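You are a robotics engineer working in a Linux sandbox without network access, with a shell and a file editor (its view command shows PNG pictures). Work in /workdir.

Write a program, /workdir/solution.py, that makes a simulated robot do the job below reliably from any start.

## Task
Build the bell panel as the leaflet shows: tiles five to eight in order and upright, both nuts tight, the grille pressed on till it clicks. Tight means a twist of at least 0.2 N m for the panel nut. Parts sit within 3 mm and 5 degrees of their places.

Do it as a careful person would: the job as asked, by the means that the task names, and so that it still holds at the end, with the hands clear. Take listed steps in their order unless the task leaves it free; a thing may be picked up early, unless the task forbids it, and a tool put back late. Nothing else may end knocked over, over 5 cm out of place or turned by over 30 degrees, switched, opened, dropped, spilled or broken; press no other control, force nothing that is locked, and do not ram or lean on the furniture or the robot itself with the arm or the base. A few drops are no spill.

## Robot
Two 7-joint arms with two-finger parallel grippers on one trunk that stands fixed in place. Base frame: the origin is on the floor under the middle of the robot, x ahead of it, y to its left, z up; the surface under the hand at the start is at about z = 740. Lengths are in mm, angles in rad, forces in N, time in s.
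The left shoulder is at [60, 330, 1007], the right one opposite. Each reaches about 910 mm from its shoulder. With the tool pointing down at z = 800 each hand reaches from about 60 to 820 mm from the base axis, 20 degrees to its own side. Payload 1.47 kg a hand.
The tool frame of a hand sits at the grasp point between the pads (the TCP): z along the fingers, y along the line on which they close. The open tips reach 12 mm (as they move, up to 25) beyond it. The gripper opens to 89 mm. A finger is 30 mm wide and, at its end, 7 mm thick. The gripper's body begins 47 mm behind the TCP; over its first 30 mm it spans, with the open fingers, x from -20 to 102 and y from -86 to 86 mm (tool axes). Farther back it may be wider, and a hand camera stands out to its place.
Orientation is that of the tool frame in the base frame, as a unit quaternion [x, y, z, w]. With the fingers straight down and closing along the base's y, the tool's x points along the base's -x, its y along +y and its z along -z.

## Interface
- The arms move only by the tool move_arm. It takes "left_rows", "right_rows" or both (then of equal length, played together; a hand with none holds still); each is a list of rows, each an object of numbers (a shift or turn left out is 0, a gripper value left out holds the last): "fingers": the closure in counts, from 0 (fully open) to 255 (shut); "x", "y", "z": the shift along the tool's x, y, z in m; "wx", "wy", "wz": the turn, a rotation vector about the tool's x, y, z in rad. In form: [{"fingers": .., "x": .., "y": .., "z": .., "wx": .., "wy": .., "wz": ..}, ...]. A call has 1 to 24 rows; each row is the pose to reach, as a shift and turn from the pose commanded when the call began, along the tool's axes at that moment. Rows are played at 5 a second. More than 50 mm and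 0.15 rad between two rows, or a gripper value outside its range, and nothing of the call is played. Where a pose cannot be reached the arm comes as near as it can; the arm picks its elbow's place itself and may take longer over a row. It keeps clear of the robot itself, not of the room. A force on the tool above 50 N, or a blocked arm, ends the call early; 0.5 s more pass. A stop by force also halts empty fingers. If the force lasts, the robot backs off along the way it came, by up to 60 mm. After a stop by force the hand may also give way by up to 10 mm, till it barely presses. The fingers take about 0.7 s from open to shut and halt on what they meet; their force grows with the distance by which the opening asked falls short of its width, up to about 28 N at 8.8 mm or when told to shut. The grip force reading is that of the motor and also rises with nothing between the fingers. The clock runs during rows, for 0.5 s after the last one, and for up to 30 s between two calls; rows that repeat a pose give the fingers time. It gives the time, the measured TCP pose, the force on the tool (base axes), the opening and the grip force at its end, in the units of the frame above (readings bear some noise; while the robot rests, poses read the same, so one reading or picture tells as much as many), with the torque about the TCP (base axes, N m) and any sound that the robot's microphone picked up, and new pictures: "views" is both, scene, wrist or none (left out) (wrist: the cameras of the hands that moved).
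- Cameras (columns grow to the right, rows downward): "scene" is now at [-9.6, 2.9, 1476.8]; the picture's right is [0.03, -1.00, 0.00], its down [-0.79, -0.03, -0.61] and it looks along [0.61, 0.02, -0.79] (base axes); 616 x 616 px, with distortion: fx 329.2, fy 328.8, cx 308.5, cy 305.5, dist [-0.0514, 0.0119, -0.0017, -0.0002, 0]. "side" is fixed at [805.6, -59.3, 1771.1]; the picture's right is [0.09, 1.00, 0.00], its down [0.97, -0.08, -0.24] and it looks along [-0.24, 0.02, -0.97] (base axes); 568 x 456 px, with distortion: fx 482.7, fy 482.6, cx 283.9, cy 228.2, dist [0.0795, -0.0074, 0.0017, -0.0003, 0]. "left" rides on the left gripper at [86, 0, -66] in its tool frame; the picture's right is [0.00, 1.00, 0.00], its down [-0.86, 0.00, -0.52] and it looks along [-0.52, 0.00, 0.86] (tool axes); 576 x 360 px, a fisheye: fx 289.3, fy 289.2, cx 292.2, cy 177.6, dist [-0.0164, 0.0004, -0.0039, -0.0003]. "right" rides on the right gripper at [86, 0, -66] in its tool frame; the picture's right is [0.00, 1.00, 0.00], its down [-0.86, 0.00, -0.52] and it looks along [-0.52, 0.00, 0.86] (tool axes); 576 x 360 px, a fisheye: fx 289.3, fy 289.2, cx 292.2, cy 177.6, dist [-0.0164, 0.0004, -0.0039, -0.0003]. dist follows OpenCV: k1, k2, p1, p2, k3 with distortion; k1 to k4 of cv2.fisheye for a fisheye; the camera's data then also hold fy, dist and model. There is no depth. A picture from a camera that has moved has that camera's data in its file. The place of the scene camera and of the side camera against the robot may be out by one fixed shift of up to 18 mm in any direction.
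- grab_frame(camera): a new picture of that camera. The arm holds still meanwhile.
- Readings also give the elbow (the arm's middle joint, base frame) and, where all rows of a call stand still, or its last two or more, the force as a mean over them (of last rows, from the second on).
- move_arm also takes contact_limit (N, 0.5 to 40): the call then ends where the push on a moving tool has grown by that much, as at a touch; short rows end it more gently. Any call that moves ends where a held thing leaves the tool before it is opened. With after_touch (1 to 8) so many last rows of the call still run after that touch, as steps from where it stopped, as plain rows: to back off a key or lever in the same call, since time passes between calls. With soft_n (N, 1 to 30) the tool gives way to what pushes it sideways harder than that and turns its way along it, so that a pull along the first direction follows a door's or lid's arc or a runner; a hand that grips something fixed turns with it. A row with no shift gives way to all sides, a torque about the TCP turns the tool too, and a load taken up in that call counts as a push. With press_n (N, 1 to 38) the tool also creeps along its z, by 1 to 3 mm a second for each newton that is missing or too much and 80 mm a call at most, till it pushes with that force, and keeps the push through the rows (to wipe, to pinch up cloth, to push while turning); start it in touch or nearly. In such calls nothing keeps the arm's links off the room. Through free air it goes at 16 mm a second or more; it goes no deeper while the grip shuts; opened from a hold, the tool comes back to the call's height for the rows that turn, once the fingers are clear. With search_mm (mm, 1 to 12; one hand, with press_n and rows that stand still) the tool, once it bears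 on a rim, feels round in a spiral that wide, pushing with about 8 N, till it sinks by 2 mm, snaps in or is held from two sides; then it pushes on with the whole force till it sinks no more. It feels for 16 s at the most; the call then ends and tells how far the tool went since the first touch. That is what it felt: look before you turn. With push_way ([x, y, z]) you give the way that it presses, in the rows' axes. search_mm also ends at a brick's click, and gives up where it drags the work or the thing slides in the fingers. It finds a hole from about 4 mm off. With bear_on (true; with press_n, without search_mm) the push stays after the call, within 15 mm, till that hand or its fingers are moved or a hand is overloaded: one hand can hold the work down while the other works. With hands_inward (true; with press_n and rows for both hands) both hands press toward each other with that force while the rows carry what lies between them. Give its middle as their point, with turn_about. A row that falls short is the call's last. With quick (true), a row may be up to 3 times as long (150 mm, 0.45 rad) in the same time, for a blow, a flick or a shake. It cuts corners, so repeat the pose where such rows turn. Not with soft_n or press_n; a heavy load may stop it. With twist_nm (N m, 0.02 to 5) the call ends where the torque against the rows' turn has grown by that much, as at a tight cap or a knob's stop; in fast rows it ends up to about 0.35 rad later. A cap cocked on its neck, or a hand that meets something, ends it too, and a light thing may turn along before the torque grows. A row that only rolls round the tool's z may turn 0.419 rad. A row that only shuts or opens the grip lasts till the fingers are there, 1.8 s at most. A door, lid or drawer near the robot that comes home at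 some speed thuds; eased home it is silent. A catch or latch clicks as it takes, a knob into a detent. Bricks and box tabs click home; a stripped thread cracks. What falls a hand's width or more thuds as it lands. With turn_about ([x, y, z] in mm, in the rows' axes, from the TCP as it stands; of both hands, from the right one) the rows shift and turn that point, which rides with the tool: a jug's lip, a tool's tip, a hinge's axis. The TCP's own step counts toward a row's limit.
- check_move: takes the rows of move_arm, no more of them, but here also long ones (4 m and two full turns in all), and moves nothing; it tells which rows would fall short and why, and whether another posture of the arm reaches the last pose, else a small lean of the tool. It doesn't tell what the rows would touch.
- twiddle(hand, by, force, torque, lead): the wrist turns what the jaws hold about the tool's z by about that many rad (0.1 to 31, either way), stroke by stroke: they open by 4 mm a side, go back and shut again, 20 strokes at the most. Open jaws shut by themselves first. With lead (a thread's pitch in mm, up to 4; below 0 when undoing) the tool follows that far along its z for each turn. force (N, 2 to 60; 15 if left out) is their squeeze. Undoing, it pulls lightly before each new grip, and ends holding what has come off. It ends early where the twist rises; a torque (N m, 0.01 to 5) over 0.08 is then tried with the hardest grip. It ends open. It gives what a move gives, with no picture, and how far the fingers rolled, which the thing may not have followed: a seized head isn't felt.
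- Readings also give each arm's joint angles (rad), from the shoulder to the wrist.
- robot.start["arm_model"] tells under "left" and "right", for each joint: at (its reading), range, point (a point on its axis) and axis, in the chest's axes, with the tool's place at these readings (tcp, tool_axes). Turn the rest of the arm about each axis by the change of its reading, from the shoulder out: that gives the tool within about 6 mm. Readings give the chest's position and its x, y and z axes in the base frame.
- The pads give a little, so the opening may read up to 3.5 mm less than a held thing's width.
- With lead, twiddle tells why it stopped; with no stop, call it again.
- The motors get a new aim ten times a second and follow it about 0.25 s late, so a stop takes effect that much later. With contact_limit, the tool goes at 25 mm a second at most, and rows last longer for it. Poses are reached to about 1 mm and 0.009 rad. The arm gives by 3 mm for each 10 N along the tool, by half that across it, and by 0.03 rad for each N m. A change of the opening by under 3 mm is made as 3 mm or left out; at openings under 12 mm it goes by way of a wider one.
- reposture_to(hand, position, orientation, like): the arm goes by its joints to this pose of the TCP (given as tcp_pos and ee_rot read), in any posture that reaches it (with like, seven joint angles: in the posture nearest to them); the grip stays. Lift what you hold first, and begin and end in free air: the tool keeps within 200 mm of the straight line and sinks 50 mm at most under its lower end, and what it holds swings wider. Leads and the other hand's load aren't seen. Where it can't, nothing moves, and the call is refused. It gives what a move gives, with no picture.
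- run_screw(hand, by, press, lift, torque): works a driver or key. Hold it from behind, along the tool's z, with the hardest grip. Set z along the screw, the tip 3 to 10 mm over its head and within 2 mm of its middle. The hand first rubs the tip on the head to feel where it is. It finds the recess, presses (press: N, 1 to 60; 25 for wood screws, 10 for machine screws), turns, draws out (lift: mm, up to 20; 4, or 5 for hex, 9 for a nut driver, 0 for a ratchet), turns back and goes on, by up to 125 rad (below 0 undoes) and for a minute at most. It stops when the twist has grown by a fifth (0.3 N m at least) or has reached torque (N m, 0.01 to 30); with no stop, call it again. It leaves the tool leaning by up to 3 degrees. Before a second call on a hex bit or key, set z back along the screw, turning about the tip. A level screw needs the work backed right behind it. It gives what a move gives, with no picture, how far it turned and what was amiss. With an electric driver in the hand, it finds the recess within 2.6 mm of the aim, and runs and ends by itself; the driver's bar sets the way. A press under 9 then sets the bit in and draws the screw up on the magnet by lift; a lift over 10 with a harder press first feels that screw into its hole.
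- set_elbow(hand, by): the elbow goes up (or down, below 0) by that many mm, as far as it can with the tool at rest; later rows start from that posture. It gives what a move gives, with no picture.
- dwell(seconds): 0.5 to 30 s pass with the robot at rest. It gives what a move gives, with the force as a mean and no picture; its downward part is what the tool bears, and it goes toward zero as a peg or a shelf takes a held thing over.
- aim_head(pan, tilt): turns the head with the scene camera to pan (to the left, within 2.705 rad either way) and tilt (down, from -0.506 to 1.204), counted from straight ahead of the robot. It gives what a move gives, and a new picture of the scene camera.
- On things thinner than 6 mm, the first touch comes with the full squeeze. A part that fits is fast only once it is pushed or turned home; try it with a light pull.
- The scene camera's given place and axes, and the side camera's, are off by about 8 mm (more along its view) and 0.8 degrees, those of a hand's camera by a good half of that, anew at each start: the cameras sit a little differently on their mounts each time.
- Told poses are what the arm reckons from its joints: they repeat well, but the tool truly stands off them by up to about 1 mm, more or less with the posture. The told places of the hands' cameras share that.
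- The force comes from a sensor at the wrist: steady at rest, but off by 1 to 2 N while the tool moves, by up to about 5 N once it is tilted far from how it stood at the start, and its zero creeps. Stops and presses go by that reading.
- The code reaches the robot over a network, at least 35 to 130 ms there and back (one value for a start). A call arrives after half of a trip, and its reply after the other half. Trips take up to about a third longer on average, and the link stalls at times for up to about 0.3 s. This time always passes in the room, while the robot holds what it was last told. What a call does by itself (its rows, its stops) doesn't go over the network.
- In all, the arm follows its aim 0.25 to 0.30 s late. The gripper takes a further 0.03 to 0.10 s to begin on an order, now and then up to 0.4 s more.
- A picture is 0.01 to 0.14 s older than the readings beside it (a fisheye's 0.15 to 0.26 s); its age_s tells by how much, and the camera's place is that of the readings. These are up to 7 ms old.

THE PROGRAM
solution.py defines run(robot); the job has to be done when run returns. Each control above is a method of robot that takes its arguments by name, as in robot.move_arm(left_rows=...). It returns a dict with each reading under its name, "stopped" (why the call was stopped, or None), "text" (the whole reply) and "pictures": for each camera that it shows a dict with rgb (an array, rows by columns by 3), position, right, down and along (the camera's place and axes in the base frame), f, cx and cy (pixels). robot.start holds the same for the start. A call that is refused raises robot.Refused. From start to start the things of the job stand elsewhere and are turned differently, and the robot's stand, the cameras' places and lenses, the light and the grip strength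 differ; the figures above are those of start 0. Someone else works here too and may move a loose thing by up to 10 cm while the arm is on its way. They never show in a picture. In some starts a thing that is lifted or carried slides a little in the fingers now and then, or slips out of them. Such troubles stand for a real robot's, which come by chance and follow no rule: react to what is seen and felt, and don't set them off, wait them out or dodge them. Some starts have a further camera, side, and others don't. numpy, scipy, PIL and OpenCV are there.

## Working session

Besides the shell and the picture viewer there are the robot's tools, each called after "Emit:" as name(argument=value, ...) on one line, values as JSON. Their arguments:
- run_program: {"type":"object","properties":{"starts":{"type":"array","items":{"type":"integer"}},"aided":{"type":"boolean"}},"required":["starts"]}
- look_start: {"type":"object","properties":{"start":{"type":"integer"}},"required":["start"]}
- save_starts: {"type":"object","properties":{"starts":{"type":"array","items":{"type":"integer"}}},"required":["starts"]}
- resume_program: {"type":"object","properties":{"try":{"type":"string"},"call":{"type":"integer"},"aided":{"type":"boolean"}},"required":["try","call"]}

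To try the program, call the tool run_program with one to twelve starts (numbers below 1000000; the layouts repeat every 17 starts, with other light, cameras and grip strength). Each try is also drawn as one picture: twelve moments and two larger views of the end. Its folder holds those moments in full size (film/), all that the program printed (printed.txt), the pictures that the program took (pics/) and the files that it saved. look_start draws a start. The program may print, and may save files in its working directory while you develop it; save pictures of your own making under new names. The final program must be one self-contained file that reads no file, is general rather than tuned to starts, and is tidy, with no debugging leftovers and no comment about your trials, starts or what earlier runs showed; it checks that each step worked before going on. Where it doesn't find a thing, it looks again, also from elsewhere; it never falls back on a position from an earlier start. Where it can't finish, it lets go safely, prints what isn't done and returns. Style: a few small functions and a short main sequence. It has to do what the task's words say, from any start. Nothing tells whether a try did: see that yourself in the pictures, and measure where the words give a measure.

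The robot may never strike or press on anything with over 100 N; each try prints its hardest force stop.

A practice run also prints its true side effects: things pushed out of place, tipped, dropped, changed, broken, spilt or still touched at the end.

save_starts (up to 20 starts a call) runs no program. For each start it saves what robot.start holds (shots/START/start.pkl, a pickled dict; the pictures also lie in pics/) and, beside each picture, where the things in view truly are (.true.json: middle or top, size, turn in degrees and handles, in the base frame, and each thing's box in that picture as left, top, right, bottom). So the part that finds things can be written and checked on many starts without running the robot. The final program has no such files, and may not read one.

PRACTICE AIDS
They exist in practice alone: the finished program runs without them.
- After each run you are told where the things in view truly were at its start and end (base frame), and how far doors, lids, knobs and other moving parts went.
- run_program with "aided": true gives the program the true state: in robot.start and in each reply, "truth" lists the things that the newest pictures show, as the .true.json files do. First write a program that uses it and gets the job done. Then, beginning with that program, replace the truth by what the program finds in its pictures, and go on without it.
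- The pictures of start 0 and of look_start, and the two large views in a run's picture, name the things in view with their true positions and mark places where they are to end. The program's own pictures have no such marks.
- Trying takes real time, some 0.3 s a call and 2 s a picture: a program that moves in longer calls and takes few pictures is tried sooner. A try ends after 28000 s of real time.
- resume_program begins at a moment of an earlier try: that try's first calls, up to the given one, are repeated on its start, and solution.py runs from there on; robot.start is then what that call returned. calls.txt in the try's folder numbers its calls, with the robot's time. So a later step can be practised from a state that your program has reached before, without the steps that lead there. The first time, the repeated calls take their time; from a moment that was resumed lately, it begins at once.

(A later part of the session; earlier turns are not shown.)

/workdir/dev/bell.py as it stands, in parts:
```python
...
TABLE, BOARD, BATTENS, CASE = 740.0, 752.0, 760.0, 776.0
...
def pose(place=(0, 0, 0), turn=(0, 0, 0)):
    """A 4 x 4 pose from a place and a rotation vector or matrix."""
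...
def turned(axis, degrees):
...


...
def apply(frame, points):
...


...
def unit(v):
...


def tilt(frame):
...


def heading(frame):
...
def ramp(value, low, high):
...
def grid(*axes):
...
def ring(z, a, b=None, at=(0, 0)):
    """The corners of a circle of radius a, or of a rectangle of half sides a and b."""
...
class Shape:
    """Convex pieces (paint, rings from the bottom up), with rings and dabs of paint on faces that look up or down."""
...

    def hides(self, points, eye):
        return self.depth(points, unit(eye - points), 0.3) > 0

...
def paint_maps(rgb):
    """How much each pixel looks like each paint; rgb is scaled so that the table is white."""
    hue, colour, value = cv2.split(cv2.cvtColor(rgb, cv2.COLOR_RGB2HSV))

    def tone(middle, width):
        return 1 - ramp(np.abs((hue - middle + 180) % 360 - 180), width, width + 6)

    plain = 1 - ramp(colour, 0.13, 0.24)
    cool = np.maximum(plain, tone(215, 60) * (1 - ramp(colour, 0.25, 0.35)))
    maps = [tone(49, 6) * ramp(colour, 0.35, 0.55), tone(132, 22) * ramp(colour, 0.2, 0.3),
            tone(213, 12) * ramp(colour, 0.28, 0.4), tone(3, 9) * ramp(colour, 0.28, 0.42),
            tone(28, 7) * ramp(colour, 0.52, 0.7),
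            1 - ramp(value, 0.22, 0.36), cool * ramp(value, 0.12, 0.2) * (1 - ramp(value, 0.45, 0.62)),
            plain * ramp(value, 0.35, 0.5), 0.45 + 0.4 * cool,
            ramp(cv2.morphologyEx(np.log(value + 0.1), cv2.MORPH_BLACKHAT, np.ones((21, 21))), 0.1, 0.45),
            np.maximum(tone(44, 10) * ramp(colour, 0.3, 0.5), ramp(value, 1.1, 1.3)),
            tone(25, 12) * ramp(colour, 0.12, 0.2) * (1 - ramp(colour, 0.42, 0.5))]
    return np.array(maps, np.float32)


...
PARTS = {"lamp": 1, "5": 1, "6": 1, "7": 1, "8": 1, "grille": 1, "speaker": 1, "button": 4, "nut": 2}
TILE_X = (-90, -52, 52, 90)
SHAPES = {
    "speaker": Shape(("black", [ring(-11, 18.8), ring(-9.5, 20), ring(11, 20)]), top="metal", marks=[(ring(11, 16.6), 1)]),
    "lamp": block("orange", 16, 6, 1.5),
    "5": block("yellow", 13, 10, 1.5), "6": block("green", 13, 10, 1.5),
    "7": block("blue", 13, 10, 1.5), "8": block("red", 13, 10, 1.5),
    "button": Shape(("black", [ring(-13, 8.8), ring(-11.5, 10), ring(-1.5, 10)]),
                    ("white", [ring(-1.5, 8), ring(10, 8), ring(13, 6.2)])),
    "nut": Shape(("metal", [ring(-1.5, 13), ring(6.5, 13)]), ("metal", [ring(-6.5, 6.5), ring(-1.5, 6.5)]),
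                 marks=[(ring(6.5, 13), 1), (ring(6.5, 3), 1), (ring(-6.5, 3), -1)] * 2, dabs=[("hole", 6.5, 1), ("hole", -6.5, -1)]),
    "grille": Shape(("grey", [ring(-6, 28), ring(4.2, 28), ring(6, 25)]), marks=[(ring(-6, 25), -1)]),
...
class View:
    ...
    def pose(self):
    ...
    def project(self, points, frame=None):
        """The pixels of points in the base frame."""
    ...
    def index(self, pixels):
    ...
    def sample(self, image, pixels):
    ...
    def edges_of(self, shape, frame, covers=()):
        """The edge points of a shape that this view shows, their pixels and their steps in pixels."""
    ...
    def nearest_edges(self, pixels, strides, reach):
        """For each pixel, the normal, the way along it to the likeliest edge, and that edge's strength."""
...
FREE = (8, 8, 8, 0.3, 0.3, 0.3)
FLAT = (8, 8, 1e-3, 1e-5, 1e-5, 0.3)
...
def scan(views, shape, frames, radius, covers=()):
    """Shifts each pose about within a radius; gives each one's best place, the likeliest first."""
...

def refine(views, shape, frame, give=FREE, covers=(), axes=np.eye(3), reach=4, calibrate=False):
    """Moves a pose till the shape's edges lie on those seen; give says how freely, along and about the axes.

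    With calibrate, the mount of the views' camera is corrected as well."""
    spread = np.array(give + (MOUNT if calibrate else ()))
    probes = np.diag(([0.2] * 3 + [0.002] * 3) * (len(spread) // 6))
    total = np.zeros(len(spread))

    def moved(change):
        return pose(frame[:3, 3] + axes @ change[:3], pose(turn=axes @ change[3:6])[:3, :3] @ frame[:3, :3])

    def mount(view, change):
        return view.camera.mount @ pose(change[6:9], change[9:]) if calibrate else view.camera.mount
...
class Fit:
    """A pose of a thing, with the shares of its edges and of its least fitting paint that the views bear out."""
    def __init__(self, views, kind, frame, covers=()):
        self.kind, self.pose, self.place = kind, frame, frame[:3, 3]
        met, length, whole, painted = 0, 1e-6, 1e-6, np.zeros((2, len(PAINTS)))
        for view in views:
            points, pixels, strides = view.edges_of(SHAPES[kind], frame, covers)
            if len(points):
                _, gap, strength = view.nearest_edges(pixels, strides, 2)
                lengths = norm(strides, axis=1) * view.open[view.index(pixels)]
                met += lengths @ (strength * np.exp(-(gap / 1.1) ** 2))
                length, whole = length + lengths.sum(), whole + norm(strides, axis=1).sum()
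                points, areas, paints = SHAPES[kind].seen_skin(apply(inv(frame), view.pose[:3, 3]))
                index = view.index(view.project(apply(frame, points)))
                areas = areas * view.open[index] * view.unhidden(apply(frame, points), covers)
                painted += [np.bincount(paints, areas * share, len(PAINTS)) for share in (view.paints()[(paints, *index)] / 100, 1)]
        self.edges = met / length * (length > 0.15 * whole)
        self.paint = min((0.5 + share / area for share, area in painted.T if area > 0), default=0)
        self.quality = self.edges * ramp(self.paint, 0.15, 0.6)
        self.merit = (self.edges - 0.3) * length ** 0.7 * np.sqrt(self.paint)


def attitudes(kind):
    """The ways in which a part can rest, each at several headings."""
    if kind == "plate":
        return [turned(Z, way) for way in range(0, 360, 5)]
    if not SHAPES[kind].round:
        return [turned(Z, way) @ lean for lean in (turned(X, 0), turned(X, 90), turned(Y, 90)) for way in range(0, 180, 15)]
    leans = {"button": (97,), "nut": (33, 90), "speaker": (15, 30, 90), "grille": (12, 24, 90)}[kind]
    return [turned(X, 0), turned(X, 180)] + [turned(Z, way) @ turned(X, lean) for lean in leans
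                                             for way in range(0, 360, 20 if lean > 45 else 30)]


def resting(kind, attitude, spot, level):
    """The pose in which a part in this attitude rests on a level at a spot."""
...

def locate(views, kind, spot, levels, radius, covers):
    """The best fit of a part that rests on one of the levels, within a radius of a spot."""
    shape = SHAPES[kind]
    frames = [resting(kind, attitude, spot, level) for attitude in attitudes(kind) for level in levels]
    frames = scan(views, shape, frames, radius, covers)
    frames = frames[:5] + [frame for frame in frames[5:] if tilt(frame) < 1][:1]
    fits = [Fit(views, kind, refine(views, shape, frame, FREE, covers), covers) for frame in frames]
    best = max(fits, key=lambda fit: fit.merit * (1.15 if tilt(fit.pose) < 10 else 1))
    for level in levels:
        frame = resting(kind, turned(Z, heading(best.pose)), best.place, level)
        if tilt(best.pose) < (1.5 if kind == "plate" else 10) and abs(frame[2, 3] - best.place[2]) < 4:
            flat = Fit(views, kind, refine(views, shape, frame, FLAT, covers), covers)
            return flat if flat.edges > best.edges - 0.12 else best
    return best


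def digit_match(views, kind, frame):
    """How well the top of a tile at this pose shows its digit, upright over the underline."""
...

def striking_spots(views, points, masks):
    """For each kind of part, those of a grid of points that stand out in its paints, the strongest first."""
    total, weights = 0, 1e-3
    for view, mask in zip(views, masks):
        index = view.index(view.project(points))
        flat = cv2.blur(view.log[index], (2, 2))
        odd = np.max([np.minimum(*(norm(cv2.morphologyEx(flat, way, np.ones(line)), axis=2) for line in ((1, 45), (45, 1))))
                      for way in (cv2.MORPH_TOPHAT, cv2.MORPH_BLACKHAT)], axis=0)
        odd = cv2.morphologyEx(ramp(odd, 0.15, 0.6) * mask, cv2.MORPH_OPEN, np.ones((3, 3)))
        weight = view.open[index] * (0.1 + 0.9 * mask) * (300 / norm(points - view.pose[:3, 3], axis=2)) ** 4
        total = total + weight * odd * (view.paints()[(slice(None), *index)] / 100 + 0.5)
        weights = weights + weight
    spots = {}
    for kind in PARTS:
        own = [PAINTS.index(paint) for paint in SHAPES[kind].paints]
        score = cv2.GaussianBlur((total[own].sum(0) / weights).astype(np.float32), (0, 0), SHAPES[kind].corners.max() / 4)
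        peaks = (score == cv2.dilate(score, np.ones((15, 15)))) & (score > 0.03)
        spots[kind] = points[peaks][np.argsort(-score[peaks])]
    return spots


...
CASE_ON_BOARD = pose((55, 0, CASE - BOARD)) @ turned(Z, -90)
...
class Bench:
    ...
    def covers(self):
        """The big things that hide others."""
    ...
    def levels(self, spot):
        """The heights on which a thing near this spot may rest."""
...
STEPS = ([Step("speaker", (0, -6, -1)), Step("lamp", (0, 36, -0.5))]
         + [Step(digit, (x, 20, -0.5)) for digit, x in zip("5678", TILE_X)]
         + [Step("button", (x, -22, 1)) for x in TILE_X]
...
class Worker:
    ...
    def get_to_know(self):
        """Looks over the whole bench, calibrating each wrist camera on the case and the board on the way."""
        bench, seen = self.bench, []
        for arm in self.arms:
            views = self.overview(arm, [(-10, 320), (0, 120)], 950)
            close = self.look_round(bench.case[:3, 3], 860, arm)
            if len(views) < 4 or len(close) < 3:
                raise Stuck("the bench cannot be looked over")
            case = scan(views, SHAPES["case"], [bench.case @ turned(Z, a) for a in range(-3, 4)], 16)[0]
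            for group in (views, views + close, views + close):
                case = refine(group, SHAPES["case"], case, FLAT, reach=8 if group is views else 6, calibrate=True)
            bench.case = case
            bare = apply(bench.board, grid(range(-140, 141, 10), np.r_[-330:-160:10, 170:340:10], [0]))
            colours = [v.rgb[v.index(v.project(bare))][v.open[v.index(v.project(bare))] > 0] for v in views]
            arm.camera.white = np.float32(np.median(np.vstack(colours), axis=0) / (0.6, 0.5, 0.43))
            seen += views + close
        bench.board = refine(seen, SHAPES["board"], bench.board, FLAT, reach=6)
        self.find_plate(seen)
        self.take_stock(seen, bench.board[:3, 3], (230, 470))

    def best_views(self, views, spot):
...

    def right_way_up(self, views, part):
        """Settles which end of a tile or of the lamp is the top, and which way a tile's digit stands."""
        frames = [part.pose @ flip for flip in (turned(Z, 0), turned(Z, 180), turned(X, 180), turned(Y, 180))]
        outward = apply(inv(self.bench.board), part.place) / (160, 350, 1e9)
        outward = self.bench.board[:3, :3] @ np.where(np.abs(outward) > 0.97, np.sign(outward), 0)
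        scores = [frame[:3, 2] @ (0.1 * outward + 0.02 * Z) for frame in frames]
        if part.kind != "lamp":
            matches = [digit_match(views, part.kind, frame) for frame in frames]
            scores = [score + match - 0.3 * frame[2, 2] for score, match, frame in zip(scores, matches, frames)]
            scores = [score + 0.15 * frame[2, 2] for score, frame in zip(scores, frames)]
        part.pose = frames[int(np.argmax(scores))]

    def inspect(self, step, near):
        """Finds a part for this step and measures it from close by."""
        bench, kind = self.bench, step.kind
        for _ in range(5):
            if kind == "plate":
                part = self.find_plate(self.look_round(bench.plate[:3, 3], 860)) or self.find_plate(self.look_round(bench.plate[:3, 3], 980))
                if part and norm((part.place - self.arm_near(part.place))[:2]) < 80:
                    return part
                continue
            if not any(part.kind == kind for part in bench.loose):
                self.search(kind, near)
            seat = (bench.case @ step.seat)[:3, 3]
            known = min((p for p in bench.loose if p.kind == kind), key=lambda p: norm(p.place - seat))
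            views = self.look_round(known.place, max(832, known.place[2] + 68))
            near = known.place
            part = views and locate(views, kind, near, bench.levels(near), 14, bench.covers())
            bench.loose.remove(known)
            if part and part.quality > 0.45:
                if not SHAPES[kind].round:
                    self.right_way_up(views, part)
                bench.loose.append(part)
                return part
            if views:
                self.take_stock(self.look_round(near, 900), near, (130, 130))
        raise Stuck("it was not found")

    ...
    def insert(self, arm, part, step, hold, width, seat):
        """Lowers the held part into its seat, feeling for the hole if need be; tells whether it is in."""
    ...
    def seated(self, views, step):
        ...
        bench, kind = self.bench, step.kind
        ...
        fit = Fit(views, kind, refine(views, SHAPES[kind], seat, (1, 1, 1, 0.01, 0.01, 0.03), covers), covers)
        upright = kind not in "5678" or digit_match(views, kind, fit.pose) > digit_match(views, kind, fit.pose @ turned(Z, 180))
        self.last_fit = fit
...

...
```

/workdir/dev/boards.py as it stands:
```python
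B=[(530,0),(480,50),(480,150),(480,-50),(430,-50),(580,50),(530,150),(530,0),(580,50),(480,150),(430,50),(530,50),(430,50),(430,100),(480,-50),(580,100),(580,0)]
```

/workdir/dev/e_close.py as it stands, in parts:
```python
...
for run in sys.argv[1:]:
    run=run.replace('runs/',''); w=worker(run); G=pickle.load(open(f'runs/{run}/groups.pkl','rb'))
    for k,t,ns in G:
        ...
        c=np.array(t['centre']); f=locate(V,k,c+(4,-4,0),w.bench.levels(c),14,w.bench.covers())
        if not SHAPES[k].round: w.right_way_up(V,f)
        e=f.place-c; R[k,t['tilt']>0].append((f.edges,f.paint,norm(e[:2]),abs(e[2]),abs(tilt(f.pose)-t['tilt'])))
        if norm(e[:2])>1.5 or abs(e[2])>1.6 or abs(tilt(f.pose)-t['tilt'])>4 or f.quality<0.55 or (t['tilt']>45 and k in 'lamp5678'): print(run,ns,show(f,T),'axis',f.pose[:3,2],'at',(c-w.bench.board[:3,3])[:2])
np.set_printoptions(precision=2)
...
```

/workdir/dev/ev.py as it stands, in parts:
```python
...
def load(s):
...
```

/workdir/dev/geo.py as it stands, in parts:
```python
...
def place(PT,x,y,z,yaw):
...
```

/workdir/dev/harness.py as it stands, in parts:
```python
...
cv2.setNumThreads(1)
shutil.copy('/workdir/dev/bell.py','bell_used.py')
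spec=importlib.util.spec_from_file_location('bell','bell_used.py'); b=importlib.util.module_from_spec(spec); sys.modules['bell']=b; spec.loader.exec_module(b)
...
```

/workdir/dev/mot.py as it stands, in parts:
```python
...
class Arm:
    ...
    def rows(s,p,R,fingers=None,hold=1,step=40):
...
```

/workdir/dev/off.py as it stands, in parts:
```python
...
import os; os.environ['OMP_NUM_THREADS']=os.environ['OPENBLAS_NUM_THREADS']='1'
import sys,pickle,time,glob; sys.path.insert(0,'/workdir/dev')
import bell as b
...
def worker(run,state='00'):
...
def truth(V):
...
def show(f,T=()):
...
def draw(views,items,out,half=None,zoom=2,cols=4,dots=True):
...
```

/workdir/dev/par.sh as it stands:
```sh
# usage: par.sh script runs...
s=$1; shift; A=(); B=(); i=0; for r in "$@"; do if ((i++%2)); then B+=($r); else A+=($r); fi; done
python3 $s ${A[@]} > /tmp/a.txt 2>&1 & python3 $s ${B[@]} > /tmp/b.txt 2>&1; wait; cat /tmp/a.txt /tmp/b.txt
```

View /workdir/pics/a.png

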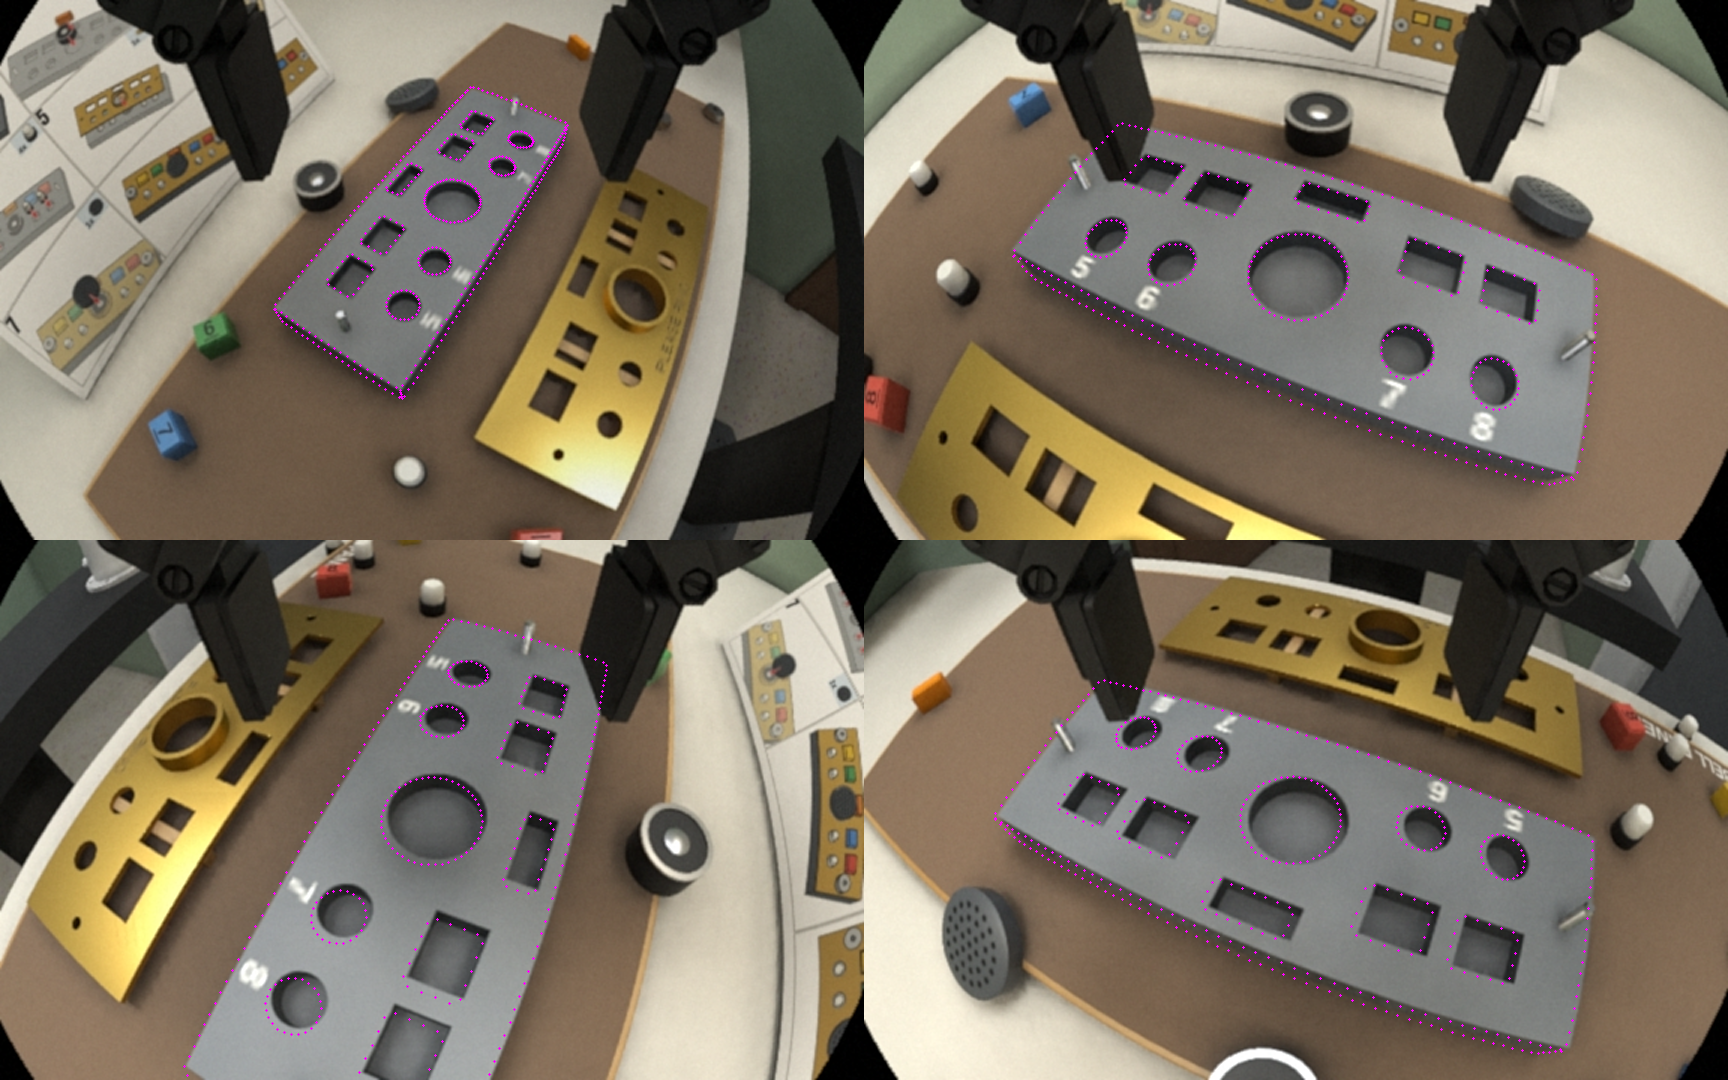

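```bash
cd /workdir && python3 - <<'EOF'
s=open('dev/bell.py').read()
def rep(a,b,n=1):
    global s
    assert s.count(a)==n,(s.count(a),a)
    s=s.replace(a,b)
rep("""            case = scan(views, SHAPES["case"], [bench.case @ turned(Z, a) for a in range(-3, 4)], 16)[0]
            for group in (views, views + close, views + close):
                case = refine(group, SHAPES["case"], case, FLAT, reach=8 if group is views else 6, calibrate=True)
            bench.case = case
""","""            bench.case = calibrate(arm.camera, views, close, bench.case)
            bench.board = bench.case @ inv(CASE_ON_BOARD)
""")
rep("""        bench.board = refine(seen, SHAPES["board"], bench.board, FLAT, reach=6)
""","")
rep('''def attitudes(kind):''','''def calibrate(camera, far, close, case):
    """Finds how a camera truly sits from far and close views of the case, and gives the case's pose."""
    shape, results = SHAPES["case"], []
    for shift in (0 * Z, 9 * Z, -9 * Z, 5 * X, -5 * X, 5 * Y, -5 * Y, 16 * Z, -16 * Z):
        camera.mount = pose(shift)
        frame = scan(far, shape, [case @ turned(Z, way) for way in range(-3, 4)], 16)[0]
        for views in (far, far + close, far + close):
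            frame = refine(views, shape, frame, FLAT, reach=8, with_mount=True)
        results.append((Fit(close, "case", frame).edges, camera.mount, frame))
        if results[-1][0] > 0.75:
            break
    _, camera.mount, case = max(results, key=lambda result: result[0])
    return case


def attitudes(kind):''')
rep("reach=4, calibrate=False)","reach=4, with_mount=False)")
rep("With calibrate, the mount of the views' camera is corrected as well.","With with_mount, the mount of the views' camera is corrected as well.")
rep("if calibrate else","if with_mount else",2)
rep("""        self.edges = met / length * (length > 0.15 * whole)
""","""        sunk = max((cover.holds(apply(inv(where) @ frame, SHAPES[kind].corners)) for cover, where in covers), default=0)
        self.edges = met / length * (length > 0.15 * whole)
""")
rep("""        self.quality = self.edges * ramp""","""        self.paint *= 1 - ramp(sunk, 3, 6)
        self.quality = self.edges * ramp""")
rep('''    def hides(self''','''    def holds(self, points):
        """How deep the deepest of these points lies inside the shape."""
        return max((planes[:, 3] - points @ planes[:, :3].T).min(1).max() for planes in self.solids)

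    def hides(self''')
rep("tone(28, 7) * ramp(colour, 0.52, 0.7),","tone(26, 9) * np.maximum(ramp(colour, 0.52, 0.7), ramp(colour, 0.15, 0.3) * ramp(value, 0.8, 1)),")
open('dev/bell.py','w').write(s)
EOF
cat > dev/recal.py <<'EOF'
import sys; sys.path.insert(0,'/workdir/dev')
from off import *
exec(open('/workdir/dev/boards.py').read())
for run in sys.argv[1:]:
    run=run[5:]; w=worker(run); i=int(run.split('start')[1])%17; true=pose((*B[i],BOARD))@CASE_ON_BOARD; out=[]
    d=pickle.load(open(f'runs/{run}/state_00.pkl','rb'))
    for a,ns in zip(w.arms,(range(2,14),range(14,26))):
        V=views(w,ns); t0=time.time(); f=calibrate(a.camera,V[:8],V[8:],pose((8,-7,0))@true@turned(Z,1.5))
        out.append('%s e%.2f/%.2f %s %.0fs'%((f-true)[:2,3],Fit(V[:8],'case',f).edges,Fit(V[8:],'case',f).edges,a.camera.mount[:3,3],time.time()-t0))
        d['cams'][a.side]=a.camera.mount,a.camera.white
    d['bench']['case']=f; d['bench']['board']=f@inv(CASE_ON_BOARD); pickle.dump(d,open(f'runs/{run}/state_00.pkl','wb'))
    print(run,*out)
EOF
bash dev/par.sh dev/recal.py runs/013* runs/014*
cat > /tmp/d.py <<'EOF'
import sys; sys.path.insert(0,'/workdir/dev')
from off import *
ims=[]
for run in ['014_start25','014_start26','014_start28']:
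    w=worker(run); G=pickle.load(open(f'runs/{run}/groups.pkl','rb'))
    k,t,ns=[g for g in G if g[0]=='nut'][0]; V=views(w,ns); c=np.array(t['centre']); f=locate(V,k,c,[BOARD],10,[])
    ims.append(np.hstack([draw(V,[(k,f.pose)],None,40,2.5,dots=False),draw(V,[(k,f.pose)],None,40,2.5)]))
    for name,r in (('top',ring(6.5,13)),('hole',ring(6.5,3))):
        sh=Shape(('metal',[ring(0,.1),ring(.1,.1)]),marks=[(r,1)]); g=refine(V,sh,f.pose,(3,3,3,1e-5,1e-5,1e-5)); gaps=[]
        for v in V:
            P,px,st=v.edges_of(sh,g); n,gap,sg=v.nearest_edges(px,st,3); m=norm(P[:,:2],axis=1)>1; gaps.append(np.median((gap*np.sign((n*(px-px.mean(0))).sum(1)))[m]))
        print(name,g[:3,3]-c,np.array(gaps))
cv2.imwrite('pics/a.png',np.vstack(ims))
EOF
python3 /tmp/d.py
```

```text
013_start17 [-0.4 -0.7] e0.84/0.87 [-0.7 -3.8 -8.5] 2s [ 0.  -0.2] e0.69/0.78 [-2.5  1.2  4. ] 2s
013_start21 [-0.9 -0. ] e0.79/0.83 [ 0.2  2.5 -7.1] 2s [-0.3  1.5] e0.80/0.84 [ 0.8  2.  -4.3] 2s
014_start23 [-0.5 -0.4] e0.87/0.82 [4.7 1.8 5.4] 2s [-0.5 -0. ] e0.80/0.87 [ 3.9 -0.2  4.3] 2s
014_start25 [-0.6 -0.3] e0.79/0.84 [ 1.2  4.1 -6.5] 2s [-0. -0.] e0.73/0.80 [-1.8 -2.2 -8.8] 2s
014_start27 [0.4 1. ] e0.77/0.83 [ 1.2  1.1 -1.3] 2s [ 0.1 -0. ] e0.75/0.82 [-2.3  2.6  2.9] 2s
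014_start29 [-0.3  0.5] e0.86/0.87 [-7.2 -0.6 -2.9] 2s [1.1 0.3] e0.81/0.83 [ 0.9 -3.   1.6] 2s
014_start31 [ 0.1 -0.2] e0.83/0.89 [-0.9 -0.1 -5. ] 2s [-0.   0.1] e0.79/0.84 [-5.3 -0.8  6.6] 2s
014_start33 [-0.1 -0. ] e0.85/0.91 [-5.4  2.4 -0.6] 2s [ 1.  -0.8] e0.81/0.87 [ 2.4  0.5 13. ] 2s
013_start19 [ 0.2 -0.4] e0.80/0.87 [-1.1 -1.9 -6.4] 2s [ 0.2 -0.5] e0.78/0.84 [-1.2  3.4  2.9] 2s
014_start22 [ 0.2 -0.4] e0.86/0.90 [ 1.5  0.3 10.5] 2s [0.1 0.1] e0.85/0.90 [-1.3  3.1  5.7] 2s
014_start24 [-0.2  0.5] e0.81/0.86 [ 2.3 -0.4 -1.7] 2s [-0.6  1.2] e0.80/0.77 [-1.1  4.2 -3.8] 2s
014_start26 [ 0.1 -0.1] e0.87/0.92 [ 7.  -0.3 10.2] 2s [ 0.  -0.1] e0.75/0.83 [5.8 0.5 4.6] 2s
014_start28 [-0.1  0.3] e0.79/0.84 [ 4.7 -0.5  1.4] 2s [-0.   0.2] e0.76/0.84 [ 0.5  2.3 -0.4] 2s
014_start30 [ 0.3 -1. ] e0.70/0.76 [1.8 2.1 5.3] 2s [0.1 0.2] e0.87/0.90 [-3.4 -0.3  3.3] 2s
014_start32 [0.3 1.4] e0.80/0.84 [ 3.5 -3.1 -4.8] 2s [ 0.3 -0.3] e0.86/0.91 [-1.6  1.   4.1] 2s
top [-0.1  0.4  1.4] [0.6 0.9 0.4 0.7]
hole [-0.8  0.  -0.2] [-1.1 -0.9 -1.3 -1.7]
top [ 0.  -0.1  1.5] [1.  0.7 0.8 0.8]
hole [-0.2 -0.2  0.2] [-1.1 -0.7 -0.8 -0.9]
top [0.4 0.2 1.5] [0.9 0.7 0.6 0.7]
hole [0.2 0.2 1. ] [-0.8 -0.7 -0.7 -1.1]
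```

View /workdir/pics/a.png

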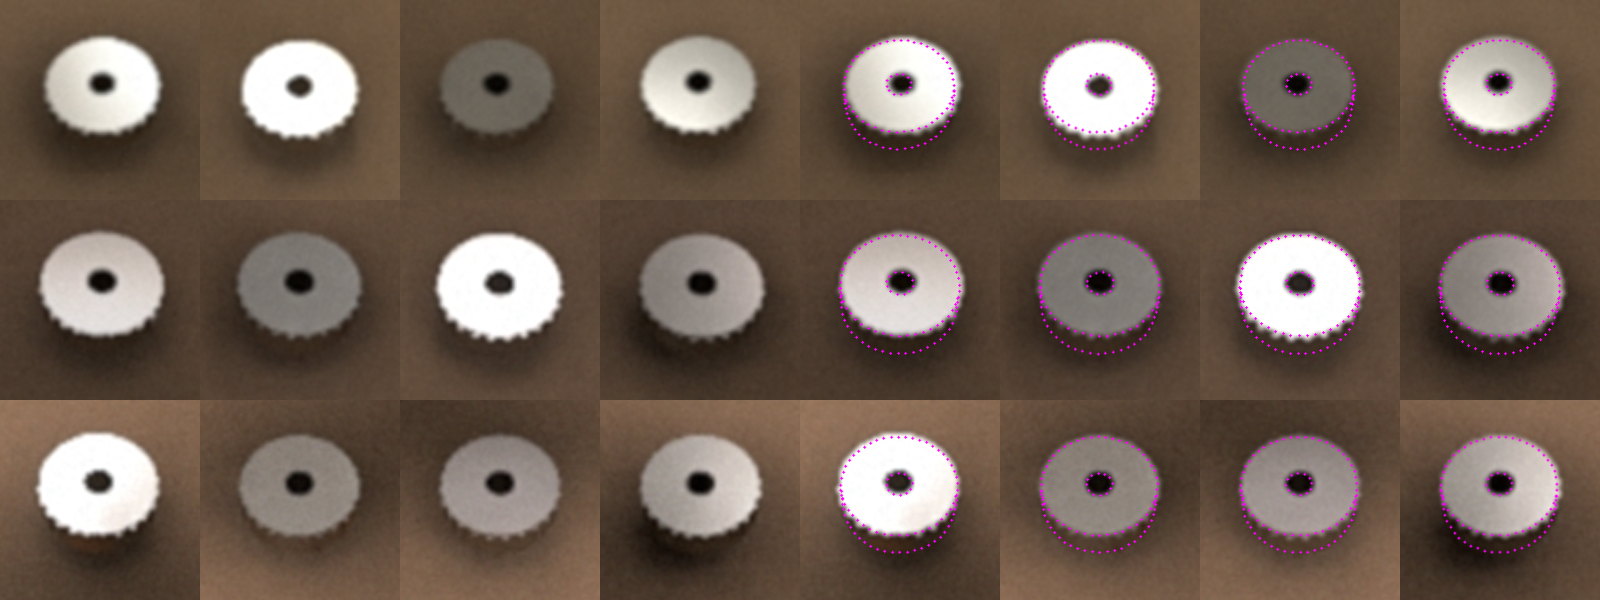

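```bash
cd /workdir && python3 - <<'EOF'
s=open('dev/bell.py').read()
def rep(a,b,n=1):
    global s
    assert s.count(a)==n,(s.count(a),a)
    s=s.replace(a,b)
rep("[ring(-1.5, 13), ring(6.5, 13)]","[ring(-1.5, 13.2), ring(6.5, 13.2)]")
rep("marks=[(ring(6.5, 13), 1), (ring(6.5, 3), 1), (ring(-6.5, 3), -1)] * 2","marks=[(ring(6.5, 13.5), 1), (ring(6.5, 2.6), 1), (ring(-6.5, 2.8), -1)] * 2")
open('dev/bell.py','w').write(s)
EOF
cat > /tmp/d.py <<'EOF'
import sys; sys.path.insert(0,'/workdir/dev')
from off import *
w=worker('013_start17'); rows=[[],[]]
for k,ns in zip('5678',(38,44,50,56)):
    V=views(w,range(ns,ns+4)); t=[t for t in truth(V) if t['kind']==k][0]; f=refine(V,SHAPES[k],pose(t['centre'])@turned(Z,t['yaw']))
    face=apply(f,grid(np.arange(10,-10,-.1),np.arange(-10,10,.1),[11.5])[:,(1,0,2)]).reshape(200,200,3)
    rows[0].append(cv2.normalize(sum(v.sample(v.rgb,v.project(face)).max(2).astype(float) for v in V),None,0,255,cv2.NORM_MINMAX).astype(np.uint8))
    drawn = np.full((200, 180), 255, np.uint8)
    cv2.putText(drawn, k, (40, 134), cv2.FONT_HERSHEY_SIMPLEX, 5, 0, 18)
    cv2.rectangle(drawn, (35, 158), (145, 172), 0, -1); rows[1].append(np.pad(drawn,((0,0),(10,10)),constant_values=255))
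cv2.imwrite('pics/a.png',np.vstack([np.hstack(r) for r in rows])); print(cv2.__version__)
EOF
python3 /tmp/d.py
```

```text
4.12.0
```

View /workdir/pics/a.png

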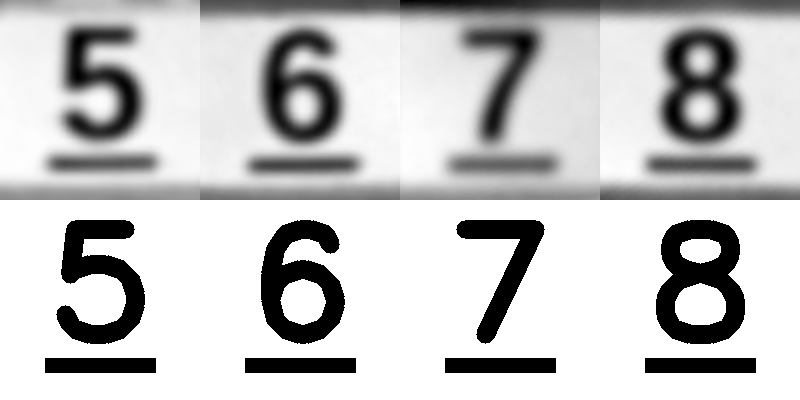

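```bash
cd /workdir && grep -h "left the tool\|ODD" runs/013*/log.txt | cut -c1-200 | head; grep "< inspect  <lamp" runs/013_start21/log.txt | cut -c1-150; python3 - <<'EOF'
s=open('dev/bell.py').read()
def rep(a,b,n=1):
    global s
    assert s.count(a)==n,(s.count(a),a)
    s=s.replace(a,b)
a=s.index("def locate("); b=s.index("def striking_spots(")
s=s[:a]+'''def digit_evidence(views, kind, frame):
    """How far the views speak for (above 0) or against a tile's digit standing upright on its top at this pose."""
    drawn = np.full((200, 180), 255, np.uint8)
    cv2.putText(drawn, kind, (44, 134), cv2.FONT_HERSHEY_SIMPLEX, 4.6, 0, 19)
    cv2.rectangle(drawn, (37, 158), (143, 170), 0, -1)
    drawn = cv2.GaussianBlur(cv2.resize(drawn, (45, 50), interpolation=cv2.INTER_AREA), (0, 0), 1.2)[5:-4, 5:-5]
    face = apply(frame, grid(np.arange(9, -9.7, -0.4), np.arange(-8, 8.1, 0.4), [11.5])[:, (1, 0, 2)]).reshape(47, 41, 3)
    total, weights = np.zeros((47, 41), np.float32), 1e-6
    for view in views:
        pixels = view.project(face)
        weight = max(0, unit(view.pose[:3, 3] - face[23, 20]) @ frame[:3, 2] - 0.15) * view.open[view.index(pixels)].min()
        patch = view.sample(view.rgb, pixels).max(2)
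        total += np.float32(weight * patch / (np.percentile(patch, 75) + 1))
        weights += weight
    match = cv2.matchTemplate(total, drawn.astype(np.float32), cv2.TM_CCOEFF_NORMED).max()
    return (match * ramp(total[10:-10, 10:-10].std() / weights, 0, 0.06) - 0.4) * ramp(weights, 0, 0.4)


def flips(frame):
    """The poses in which a block fills the same room."""
    return [frame, frame @ turned(Z, 180), frame @ turned(X, 180), frame @ turned(Y, 180)]


def locate(views, kind, spot, levels, radius, covers):
    """The best fit of a part that rests on one of the levels, within a radius of a spot."""
    shape = SHAPES[kind]
    frames = [resting(kind, attitude, spot, level) for attitude in attitudes(kind) for level in levels]
    frames = scan(views, shape, frames, radius, covers)
    firsts = np.unique(np.round([frame[2, :3] for frame in frames], 1) + 0, axis=0, return_index=True)[1]
    fits = [Fit(views, kind, refine(views, shape, frames[i], FREE, covers), covers) for i in {0, 1, 2, 3, *firsts}]
    for fit in fits:
        if kind in TILES:
            evidence, fit.pose = max(((digit_evidence(views, kind, f), f) for f in flips(fit.pose)), key=lambda e: e[0])
            fit.merit *= 1 + evidence
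        elif tilt(fit.pose) < 10:
            fit.merit *= 1.15
    best = max(fits, key=lambda fit: fit.merit)
    for level in levels:
        frame = resting(kind, turned(Z, heading(best.pose)), best.place, level)
        if tilt(best.pose) < (1.5 if kind == "plate" else 10) and abs(frame[2, 3] - best.place[2]) < 4:
            flat = Fit(views, kind, refine(views, shape, frame, FLAT, covers), covers)
            return flat if flat.edges > best.edges - 0.12 else best
    return best


'''+s[b:]
rep("TILE_X = (-90, -52, 52, 90)",'TILES, TILE_X = ("5", "6", "7", "8"), (-90, -52, 52, 90)')
rep('zip("5678", TILE_X)','zip(TILES, TILE_X)')
a=s.index("    def right_way_up("); b=s.index("    def inspect(")
s=s[:a]+'''    def lamp_pose(self, lamp):
        """The lamp's ends look alike: its top is the upper one, or the one that fell away from the board's edge."""
        outward = apply(inv(self.bench.board), lamp.place) / (160, 350, 1e9)
        outward = self.bench.board[:3, :3] @ np.where(np.abs(outward) > 0.97, np.sign(outward), 0)
        return max(flips(lamp.pose), key=lambda frame: frame[:3, 2] @ (outward + 2 * Z))

'''+s[b:]
rep("""                if not SHAPES[kind].round:
                    self.right_way_up(views, part)
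""","""                if kind == "lamp":
                    part.pose = self.lamp_pose(part)
""")
rep("""kind not in "5678" or digit_match(views, kind, fit.pose) > digit_match(views, kind, fit.pose @ turned(Z, 180))""","""kind not in TILES or np.argmax([digit_evidence(views, kind, frame) for frame in flips(fit.pose)]) == 0""")
open('dev/bell.py','w').write(s)
s=open('dev/e_close.py').read()
rep("if not SHAPES[k].round: w.right_way_up(V,f)","if k=='lamp': f.pose=w.lamp_pose(f)")
rep("'axis',f.pose[:3,2],","'axis',f.pose[:3,2],*(['%.2f'%digit_evidence(V,k,g) for g in flips(f.pose)] if k in TILES else []),")
open('dev/e_close.py','w').write(s)
EOF
bash dev/par.sh dev/e_survey.py runs/013* runs/014*;  python3 dev/e_close.py runs/014*
```

```text
  .2 t5 move l [ 435.6  155.7 1060.4] o88.9 F[ 0.2 -0.1 -0.3] j7 -2.7 j3 -0.2   ODD {"left joints allow a turn about the tool's z of": [0.349, -5.76]}
  .4 t8 move l [518.7 314.1 950.3] o88.9 F[ 0.3  0.  -0.1] j7 -2.4 j3 -0.1   ODD {"left joints allow a turn about the tool's z of": [0.698, -5.411]}
  .6 t11 move l [519.3 314.4 950.2] o88.9 F[-0.1  0.1 -0.1] j7 -0.8 j3 -0.1   ODD {"left joints allow a turn about the tool's z of": [2.269, -3.84]}
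  .8 t14 move l [518.9 314.4 950.2] o88.9 F[ 0.  -0.1 -0.3] j7 0.8 j3 -0.0   ODD {"left joints allow a turn about the tool's z of": [3.84, -2.269]}
  .10 t18 move l [519.  313.8 950.2] o88.9 F[ 0.1 -0.1  0.1] j7 2.4 j3 -0.0   ODD {"left joints allow a turn about the tool's z of": [5.411, -0.698]}
  .11 t19 move l [519.  313.8 950.2] o88.9 F[0.2 0.  0.1] j7 2.4 j3 -0.0   ODD {"left joints allow a turn about the tool's z of": [5.411, -0.698]}
  .13 t23 move l [529.4 114.  949.9] o88.9 F[ 0.2  0.2 -0.1] j7 2.4 j3 0.0   ODD {"left joints allow a turn about the tool's z of": [5.411, -0.698]}
  .15 t26 move l [529.8 113.8 950. ] o88.9 F[ 0.   0.  -0.1] j7 0.8 j3 0.0   ODD {"left joints allow a turn about the tool's z of": [3.84, -2.269]}
  .17 t29 move l [529.5 113.5 950. ] o88.9 F[0.1 0.2 0.1] j7 -0.8 j3 0.1   ODD {"left joints allow a turn about the tool's z of": [2.269, -3.84]}
  .19 t33 move l [529.6 114.1 950.1] o88.9 F[ 0.2  0.  -0.1] j7 -2.4 j3 -0.0   ODD {"left joints allow a turn about the tool's z of": [0.698, -5.411]}
< inspect  <lamp [ 462.  -414.4  746.1] T91 y2 e0.82 p0.74 err [1.  1.6 0.1] true T90 y-179>
< inspect  <lamp [ 486.  -266.   764.4] T0 y30 e0.84 p0.85 err [0.  1.  1.4] true T0 y29>
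013_start17 13 18s  | weak speaker(T0/0):0.61,0.85 | false
013_start21 12 17s MISS [('button', [391.0, 310.0, 753.0], 0)] | weak speaker(T0/0):0.62,0.85 nut(T91/90):0.59,0.73 | false button@[-141  236]:0.50,0.67
014_start23 13 14s  | weak | false nut@button:0.58,0.85 nut@[-135  217]:0.54,0.52
014_start25 13 14s  | weak speaker(T0/0):0.60,0.80 | false button@[-140  220]:0.56,0.78 button@[-140  321]:0.62,0.77
014_start27 13 14s  | weak lamp(T0/0):0.63,0.87 | false button@[-140  308]:0.58,0.83
014_start29 13 11s  | weak 8(T0/0):0.60,0.78 | false button@[-141  220]:0.59,0.74 button@[-141  308]:0.58,0.74 nut@button:0.57,0.85
014_start31 13 12s  | weak | false button@[-140  321]:0.57,0.75
014_start33 13 12s MISS [('button', [410.0, 336.0, 753.0], 0)] | weak | false button@nut:0.40,0.87 TAKEN button@[-143  325]:0.73,0.90 button@[-141  257]:0.56,0.58
013_start19 13 14s  | weak | false
014_start22 13 16s  | weak | false grille@speaker:0.50,0.60 button@[-139  307]:0.59,0.71
014_start24 13 11s MISS [('button', [443.0, 344.0, 765.0], 0)] | weak | false TAKEN button@[-142  219]:0.61,0.59 button@[-137  320]:0.54,0.79
014_start26 13 16s  | weak | false nut@[-135  217]:0.53,0.69
014_start28 13 14s  | weak speaker(T0/0):0.62,0.82 | false nut@[-134  215]:0.54,0.50
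014_start30 13 14s MISS [('button', [421.0, 435.0, 765.0], 0)] | weak speaker(T0/0):0.56,0.85 button(T80/90):0.62,0.67 button(T0/0):0.61,0.97 | false speaker@[-214 -290]:0.53,0.95 button@[-139  219]:0.53,0.85 TAKEN button@[-140  308]:0.62,0.69
014_start32 13 13s MISS [('button', [410.0, 370.0, 753.0], 0)] | weak speaker(T0/0):0.60,0.85 | false button@[-143  219]:0.63,0.63 button@nut:0.51,0.91 TAKEN button@[-142  309]:0.64,0.69
014_start22 [50, 51, 52, 53] <6 [390.7 293.9 750.5] T90 y66 e0.84 p0.77 q0.84 | 6 [ 0.7 -0.1  0.5] T90> axis [-0.9  0.4 -0. ] 0.28 0.20 -0.17 -0.14 at [-190.1  243.9]
014_start23 [62, 63, 64, 65] <5 [600.4 523.1 753.3] T89 y-98 e0.82 p0.92 q0.82 | 5 [-0.6 -0.9  0.3] T90> axis [0. 1. 0.] 0.31 0.16 -0.16 -0.19 at [ 71.5 374. ]
014_start24 [62, 63, 64, 65] <7 [652.5 385.4 750.1] T89 y-10 e0.91 p0.83 q0.91 | 7 [-0.5  0.4  0.1] T90> axis [0.2 1.  0. ] 0.24 0.12 -0.24 -0.13 at [123.6 384. ]
014_start25 [26, 27, 28, 29] <lamp [ 620.3 -324.   745.8] T91 y-40 e0.70 p0.86 q0.70 | lamp [ 0.3 -0.  -0.2] T90> axis [-0.6 -0.8 -0. ] at [  40. -374.]
014_start25 [50, 51, 52, 53] <7 [763.8  53.2 753. ] T89 y-4 e0.82 p0.78 q0.82 | 7 [-0.2 -0.8  0. ] T90> axis [ 1. -0.  0.] -0.00 -0.00 -0.29 -0.33 at [184.   4.]
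014_start25 [66, 67, 68, 69] <5 [676.8 430.7 753.2] T89 y105 e0.83 p0.84 q0.83 | 5 [-0.2 -0.3  0.2] T90> axis [-0.3  1.   0. ] 0.27 0.13 -0.21 -0.21 at [ 97. 381.]
014_start27 [58, 59, 60, 61] <5 [604.7 429.7 752.9] T89 y73 e0.74 p0.94 q0.74 | 5 [-0.3  0.7 -0.1] T90> axis [0.4 0.9 0. ] 0.26 0.13 -0.34 -0.30 at [174.9 379.1]
014_start28 [26, 27, 28, 29] <lamp [ 552.9 -320.   746.2] T93 y49 e0.80 p0.80 q0.80 | lamp [-0.1 -0.   0.2] T90> axis [ 0.8 -0.7 -0.1] at [  23.  -370.2]
014_start30 [46, 47, 48, 49] <button [578.2 220.  765. ] T0 y2 e0.54 p0.95 q0.54 | button [ 0.2 -1.   0. ] T0> axis [-0.  0.  1.] at [147.9 120.8]
014_start30 [50, 51, 52, 53] <8 [243.  306.  753.1] T90 y-79 e0.67 p0.97 q0.67 | 8 [1.  0.  0.1] T90> axis [-0.9  0.4 -0. ] -0.00 -0.00 -0.34 -0.40 at [-188.1  205.8]
014_start30 [54, 55, 56, 57] <button [484.8 373.5 765. ] T0 y0 e0.54 p0.93 q0.54 | button [ 0.8 -0.5  0. ] T0> axis [ 0. -0.  1.] at [ 53.9 273.8]
014_start31 [46, 47, 48, 49] <7 [675.5  91.6 750.4] T89 y82 e0.91 p0.83 q0.91 | 7 [ 0.5 -0.4  0.4] T90> axis [ 1.  -0.1  0. ] -0.00 -0.00 -0.21 -0.41 at [195. 142.]
014_start32 [42, 43, 44, 45] <speaker [736.3 132.7 763. ] T0 y-7 e0.73 p0.85 q0.73 | speaker [0.3 1.7 0. ] T0> axis [-0.  0.  1.] at [155.7  31.3]
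014_start32 [58, 59, 60, 61] <button [602.4 398.5 765. ] T0 y2 e0.71 p0.97 q0.71 | button [-0.6  1.5  0. ] T0> axis [ 0. -0.  1.] at [ 22.7 297.3]
014_start33 [26, 27, 28, 29] <grille [ 743.1 -294.6  757.8] T25 y65 e0.79 p0.94 q0.79 | grille [ 0.1 -1.6  0.8] T25> axis [ 0.4 -0.   0.9] at [ 162.  -292.3]
('5', True) 3 min [0.74 0.84] med [0.82 0.92 0.75 0.19 0.75] max [1.12 0.33 0.9 ]
('6', True) 1 min [0.84 0.77] med [0.84 0.77 0.69 0.45 0.47] max [0.69 0.45 0.47]
('7', True) 3 min [0.82 0.78] med [0.91 0.83 0.68 0.06 0.72] max [0.81 0.39 1.26]
('8', True) 1 min [0.67 0.97] med [0.67 0.97 1.02 0.12 0.25] max [1.02 0.12 0.25]
('button', False) 42 min [0.54 0.85] med [0.71 0.95 0.44 0.   0.  ] max [1.64 0.   0.  ]
('button', True) 6 min [0.63 0.65] med [0.72 0.8  0.58 0.29 2.01] max [1.16 0.93 3.65]
('grille', False) 4 min [0.74 0.86] med [0.86 0.89 0.38 0.38 0.07] max [0.78 0.94 0.23]
('grille', True) 8 min [0.77 0.85] med [0.79 0.93 0.36 0.3  0.67] max [1.56 1.37 0.98]
('lamp', False) 10 min [0.63 0.63] med [0.78 0.92 0.39 0.5  0.  ] max [1.29 1.2  0.56]
('lamp', True) 2 min [0.7 0.8] med [0.75 0.83 0.18 0.16 2.25] max [0.29 0.16 3.15]
('nut', False) 22 min [0.66 0.77] med [0.8  0.79 0.29 0.5  0.  ] max [1.2  1.47 0.93]
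('nut', True) 1 min [0.73 0.82] med [0.73 0.82 0.51 0.61 2.75] max [0.51 0.61 2.75]
('speaker', False) 9 min [0.62 0.85] med [0.73 0.85 0.36 0.   0.  ] max [1.75 0.   0.  ]
('speaker', True) 2 min [0.71 0.85] med [0.75 0.85 0.54 0.95 0.21] max [0.8  1.19 0.21]
```

```bash
cd /workdir && cat > /tmp/d.py <<'EOF'
import sys; sys.path.insert(0,'/workdir/dev')
from off import *
ims=[]
for run,k,p in (('014_start33','button',(-143,325)),('014_start32','button',(-142,309)),('014_start33','button',(-170,336)),('013_start21','button',(-39,360))):
    w=worker(run); V=views(w,range(2,26)); T=truth(V)
    p=np.array([*p,8.])+w.bench.board[:3,3]; vs=w.best_views(V,p); f=locate(vs,k,p,w.bench.levels(p),16,w.bench.covers()); print(show(f,T))
    ims.append(np.hstack([draw(vs,[(k,f.pose)],None,40,2.5,dots=False),draw(vs,[(k,f.pose)],None,40,2.5)]))
cv2.imwrite('pics/a.png',np.vstack(ims))
EOF
python3 /tmp/d.py
```

```text
<button [440.3 308.8 753. ] T0 y3 e0.62 p0.71 q0.62 | button [ 30.3 -27.2   0. ] T0>
<button [437.8 409.1 751.7] T11 y-1 e0.63 p0.67 q0.63 | 5 [-41.2  12.1 -11.3] T0>
<button [410.2 336.6 753. ] T0 y2 e0.76 p0.47 q0.54 | button [ 0.2  0.6 -0. ] T0>
<button [390.3 310.1 753. ] T0 y0 e0.73 p0.83 q0.73 | button [-0.7  0.1 -0. ] T0>
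```

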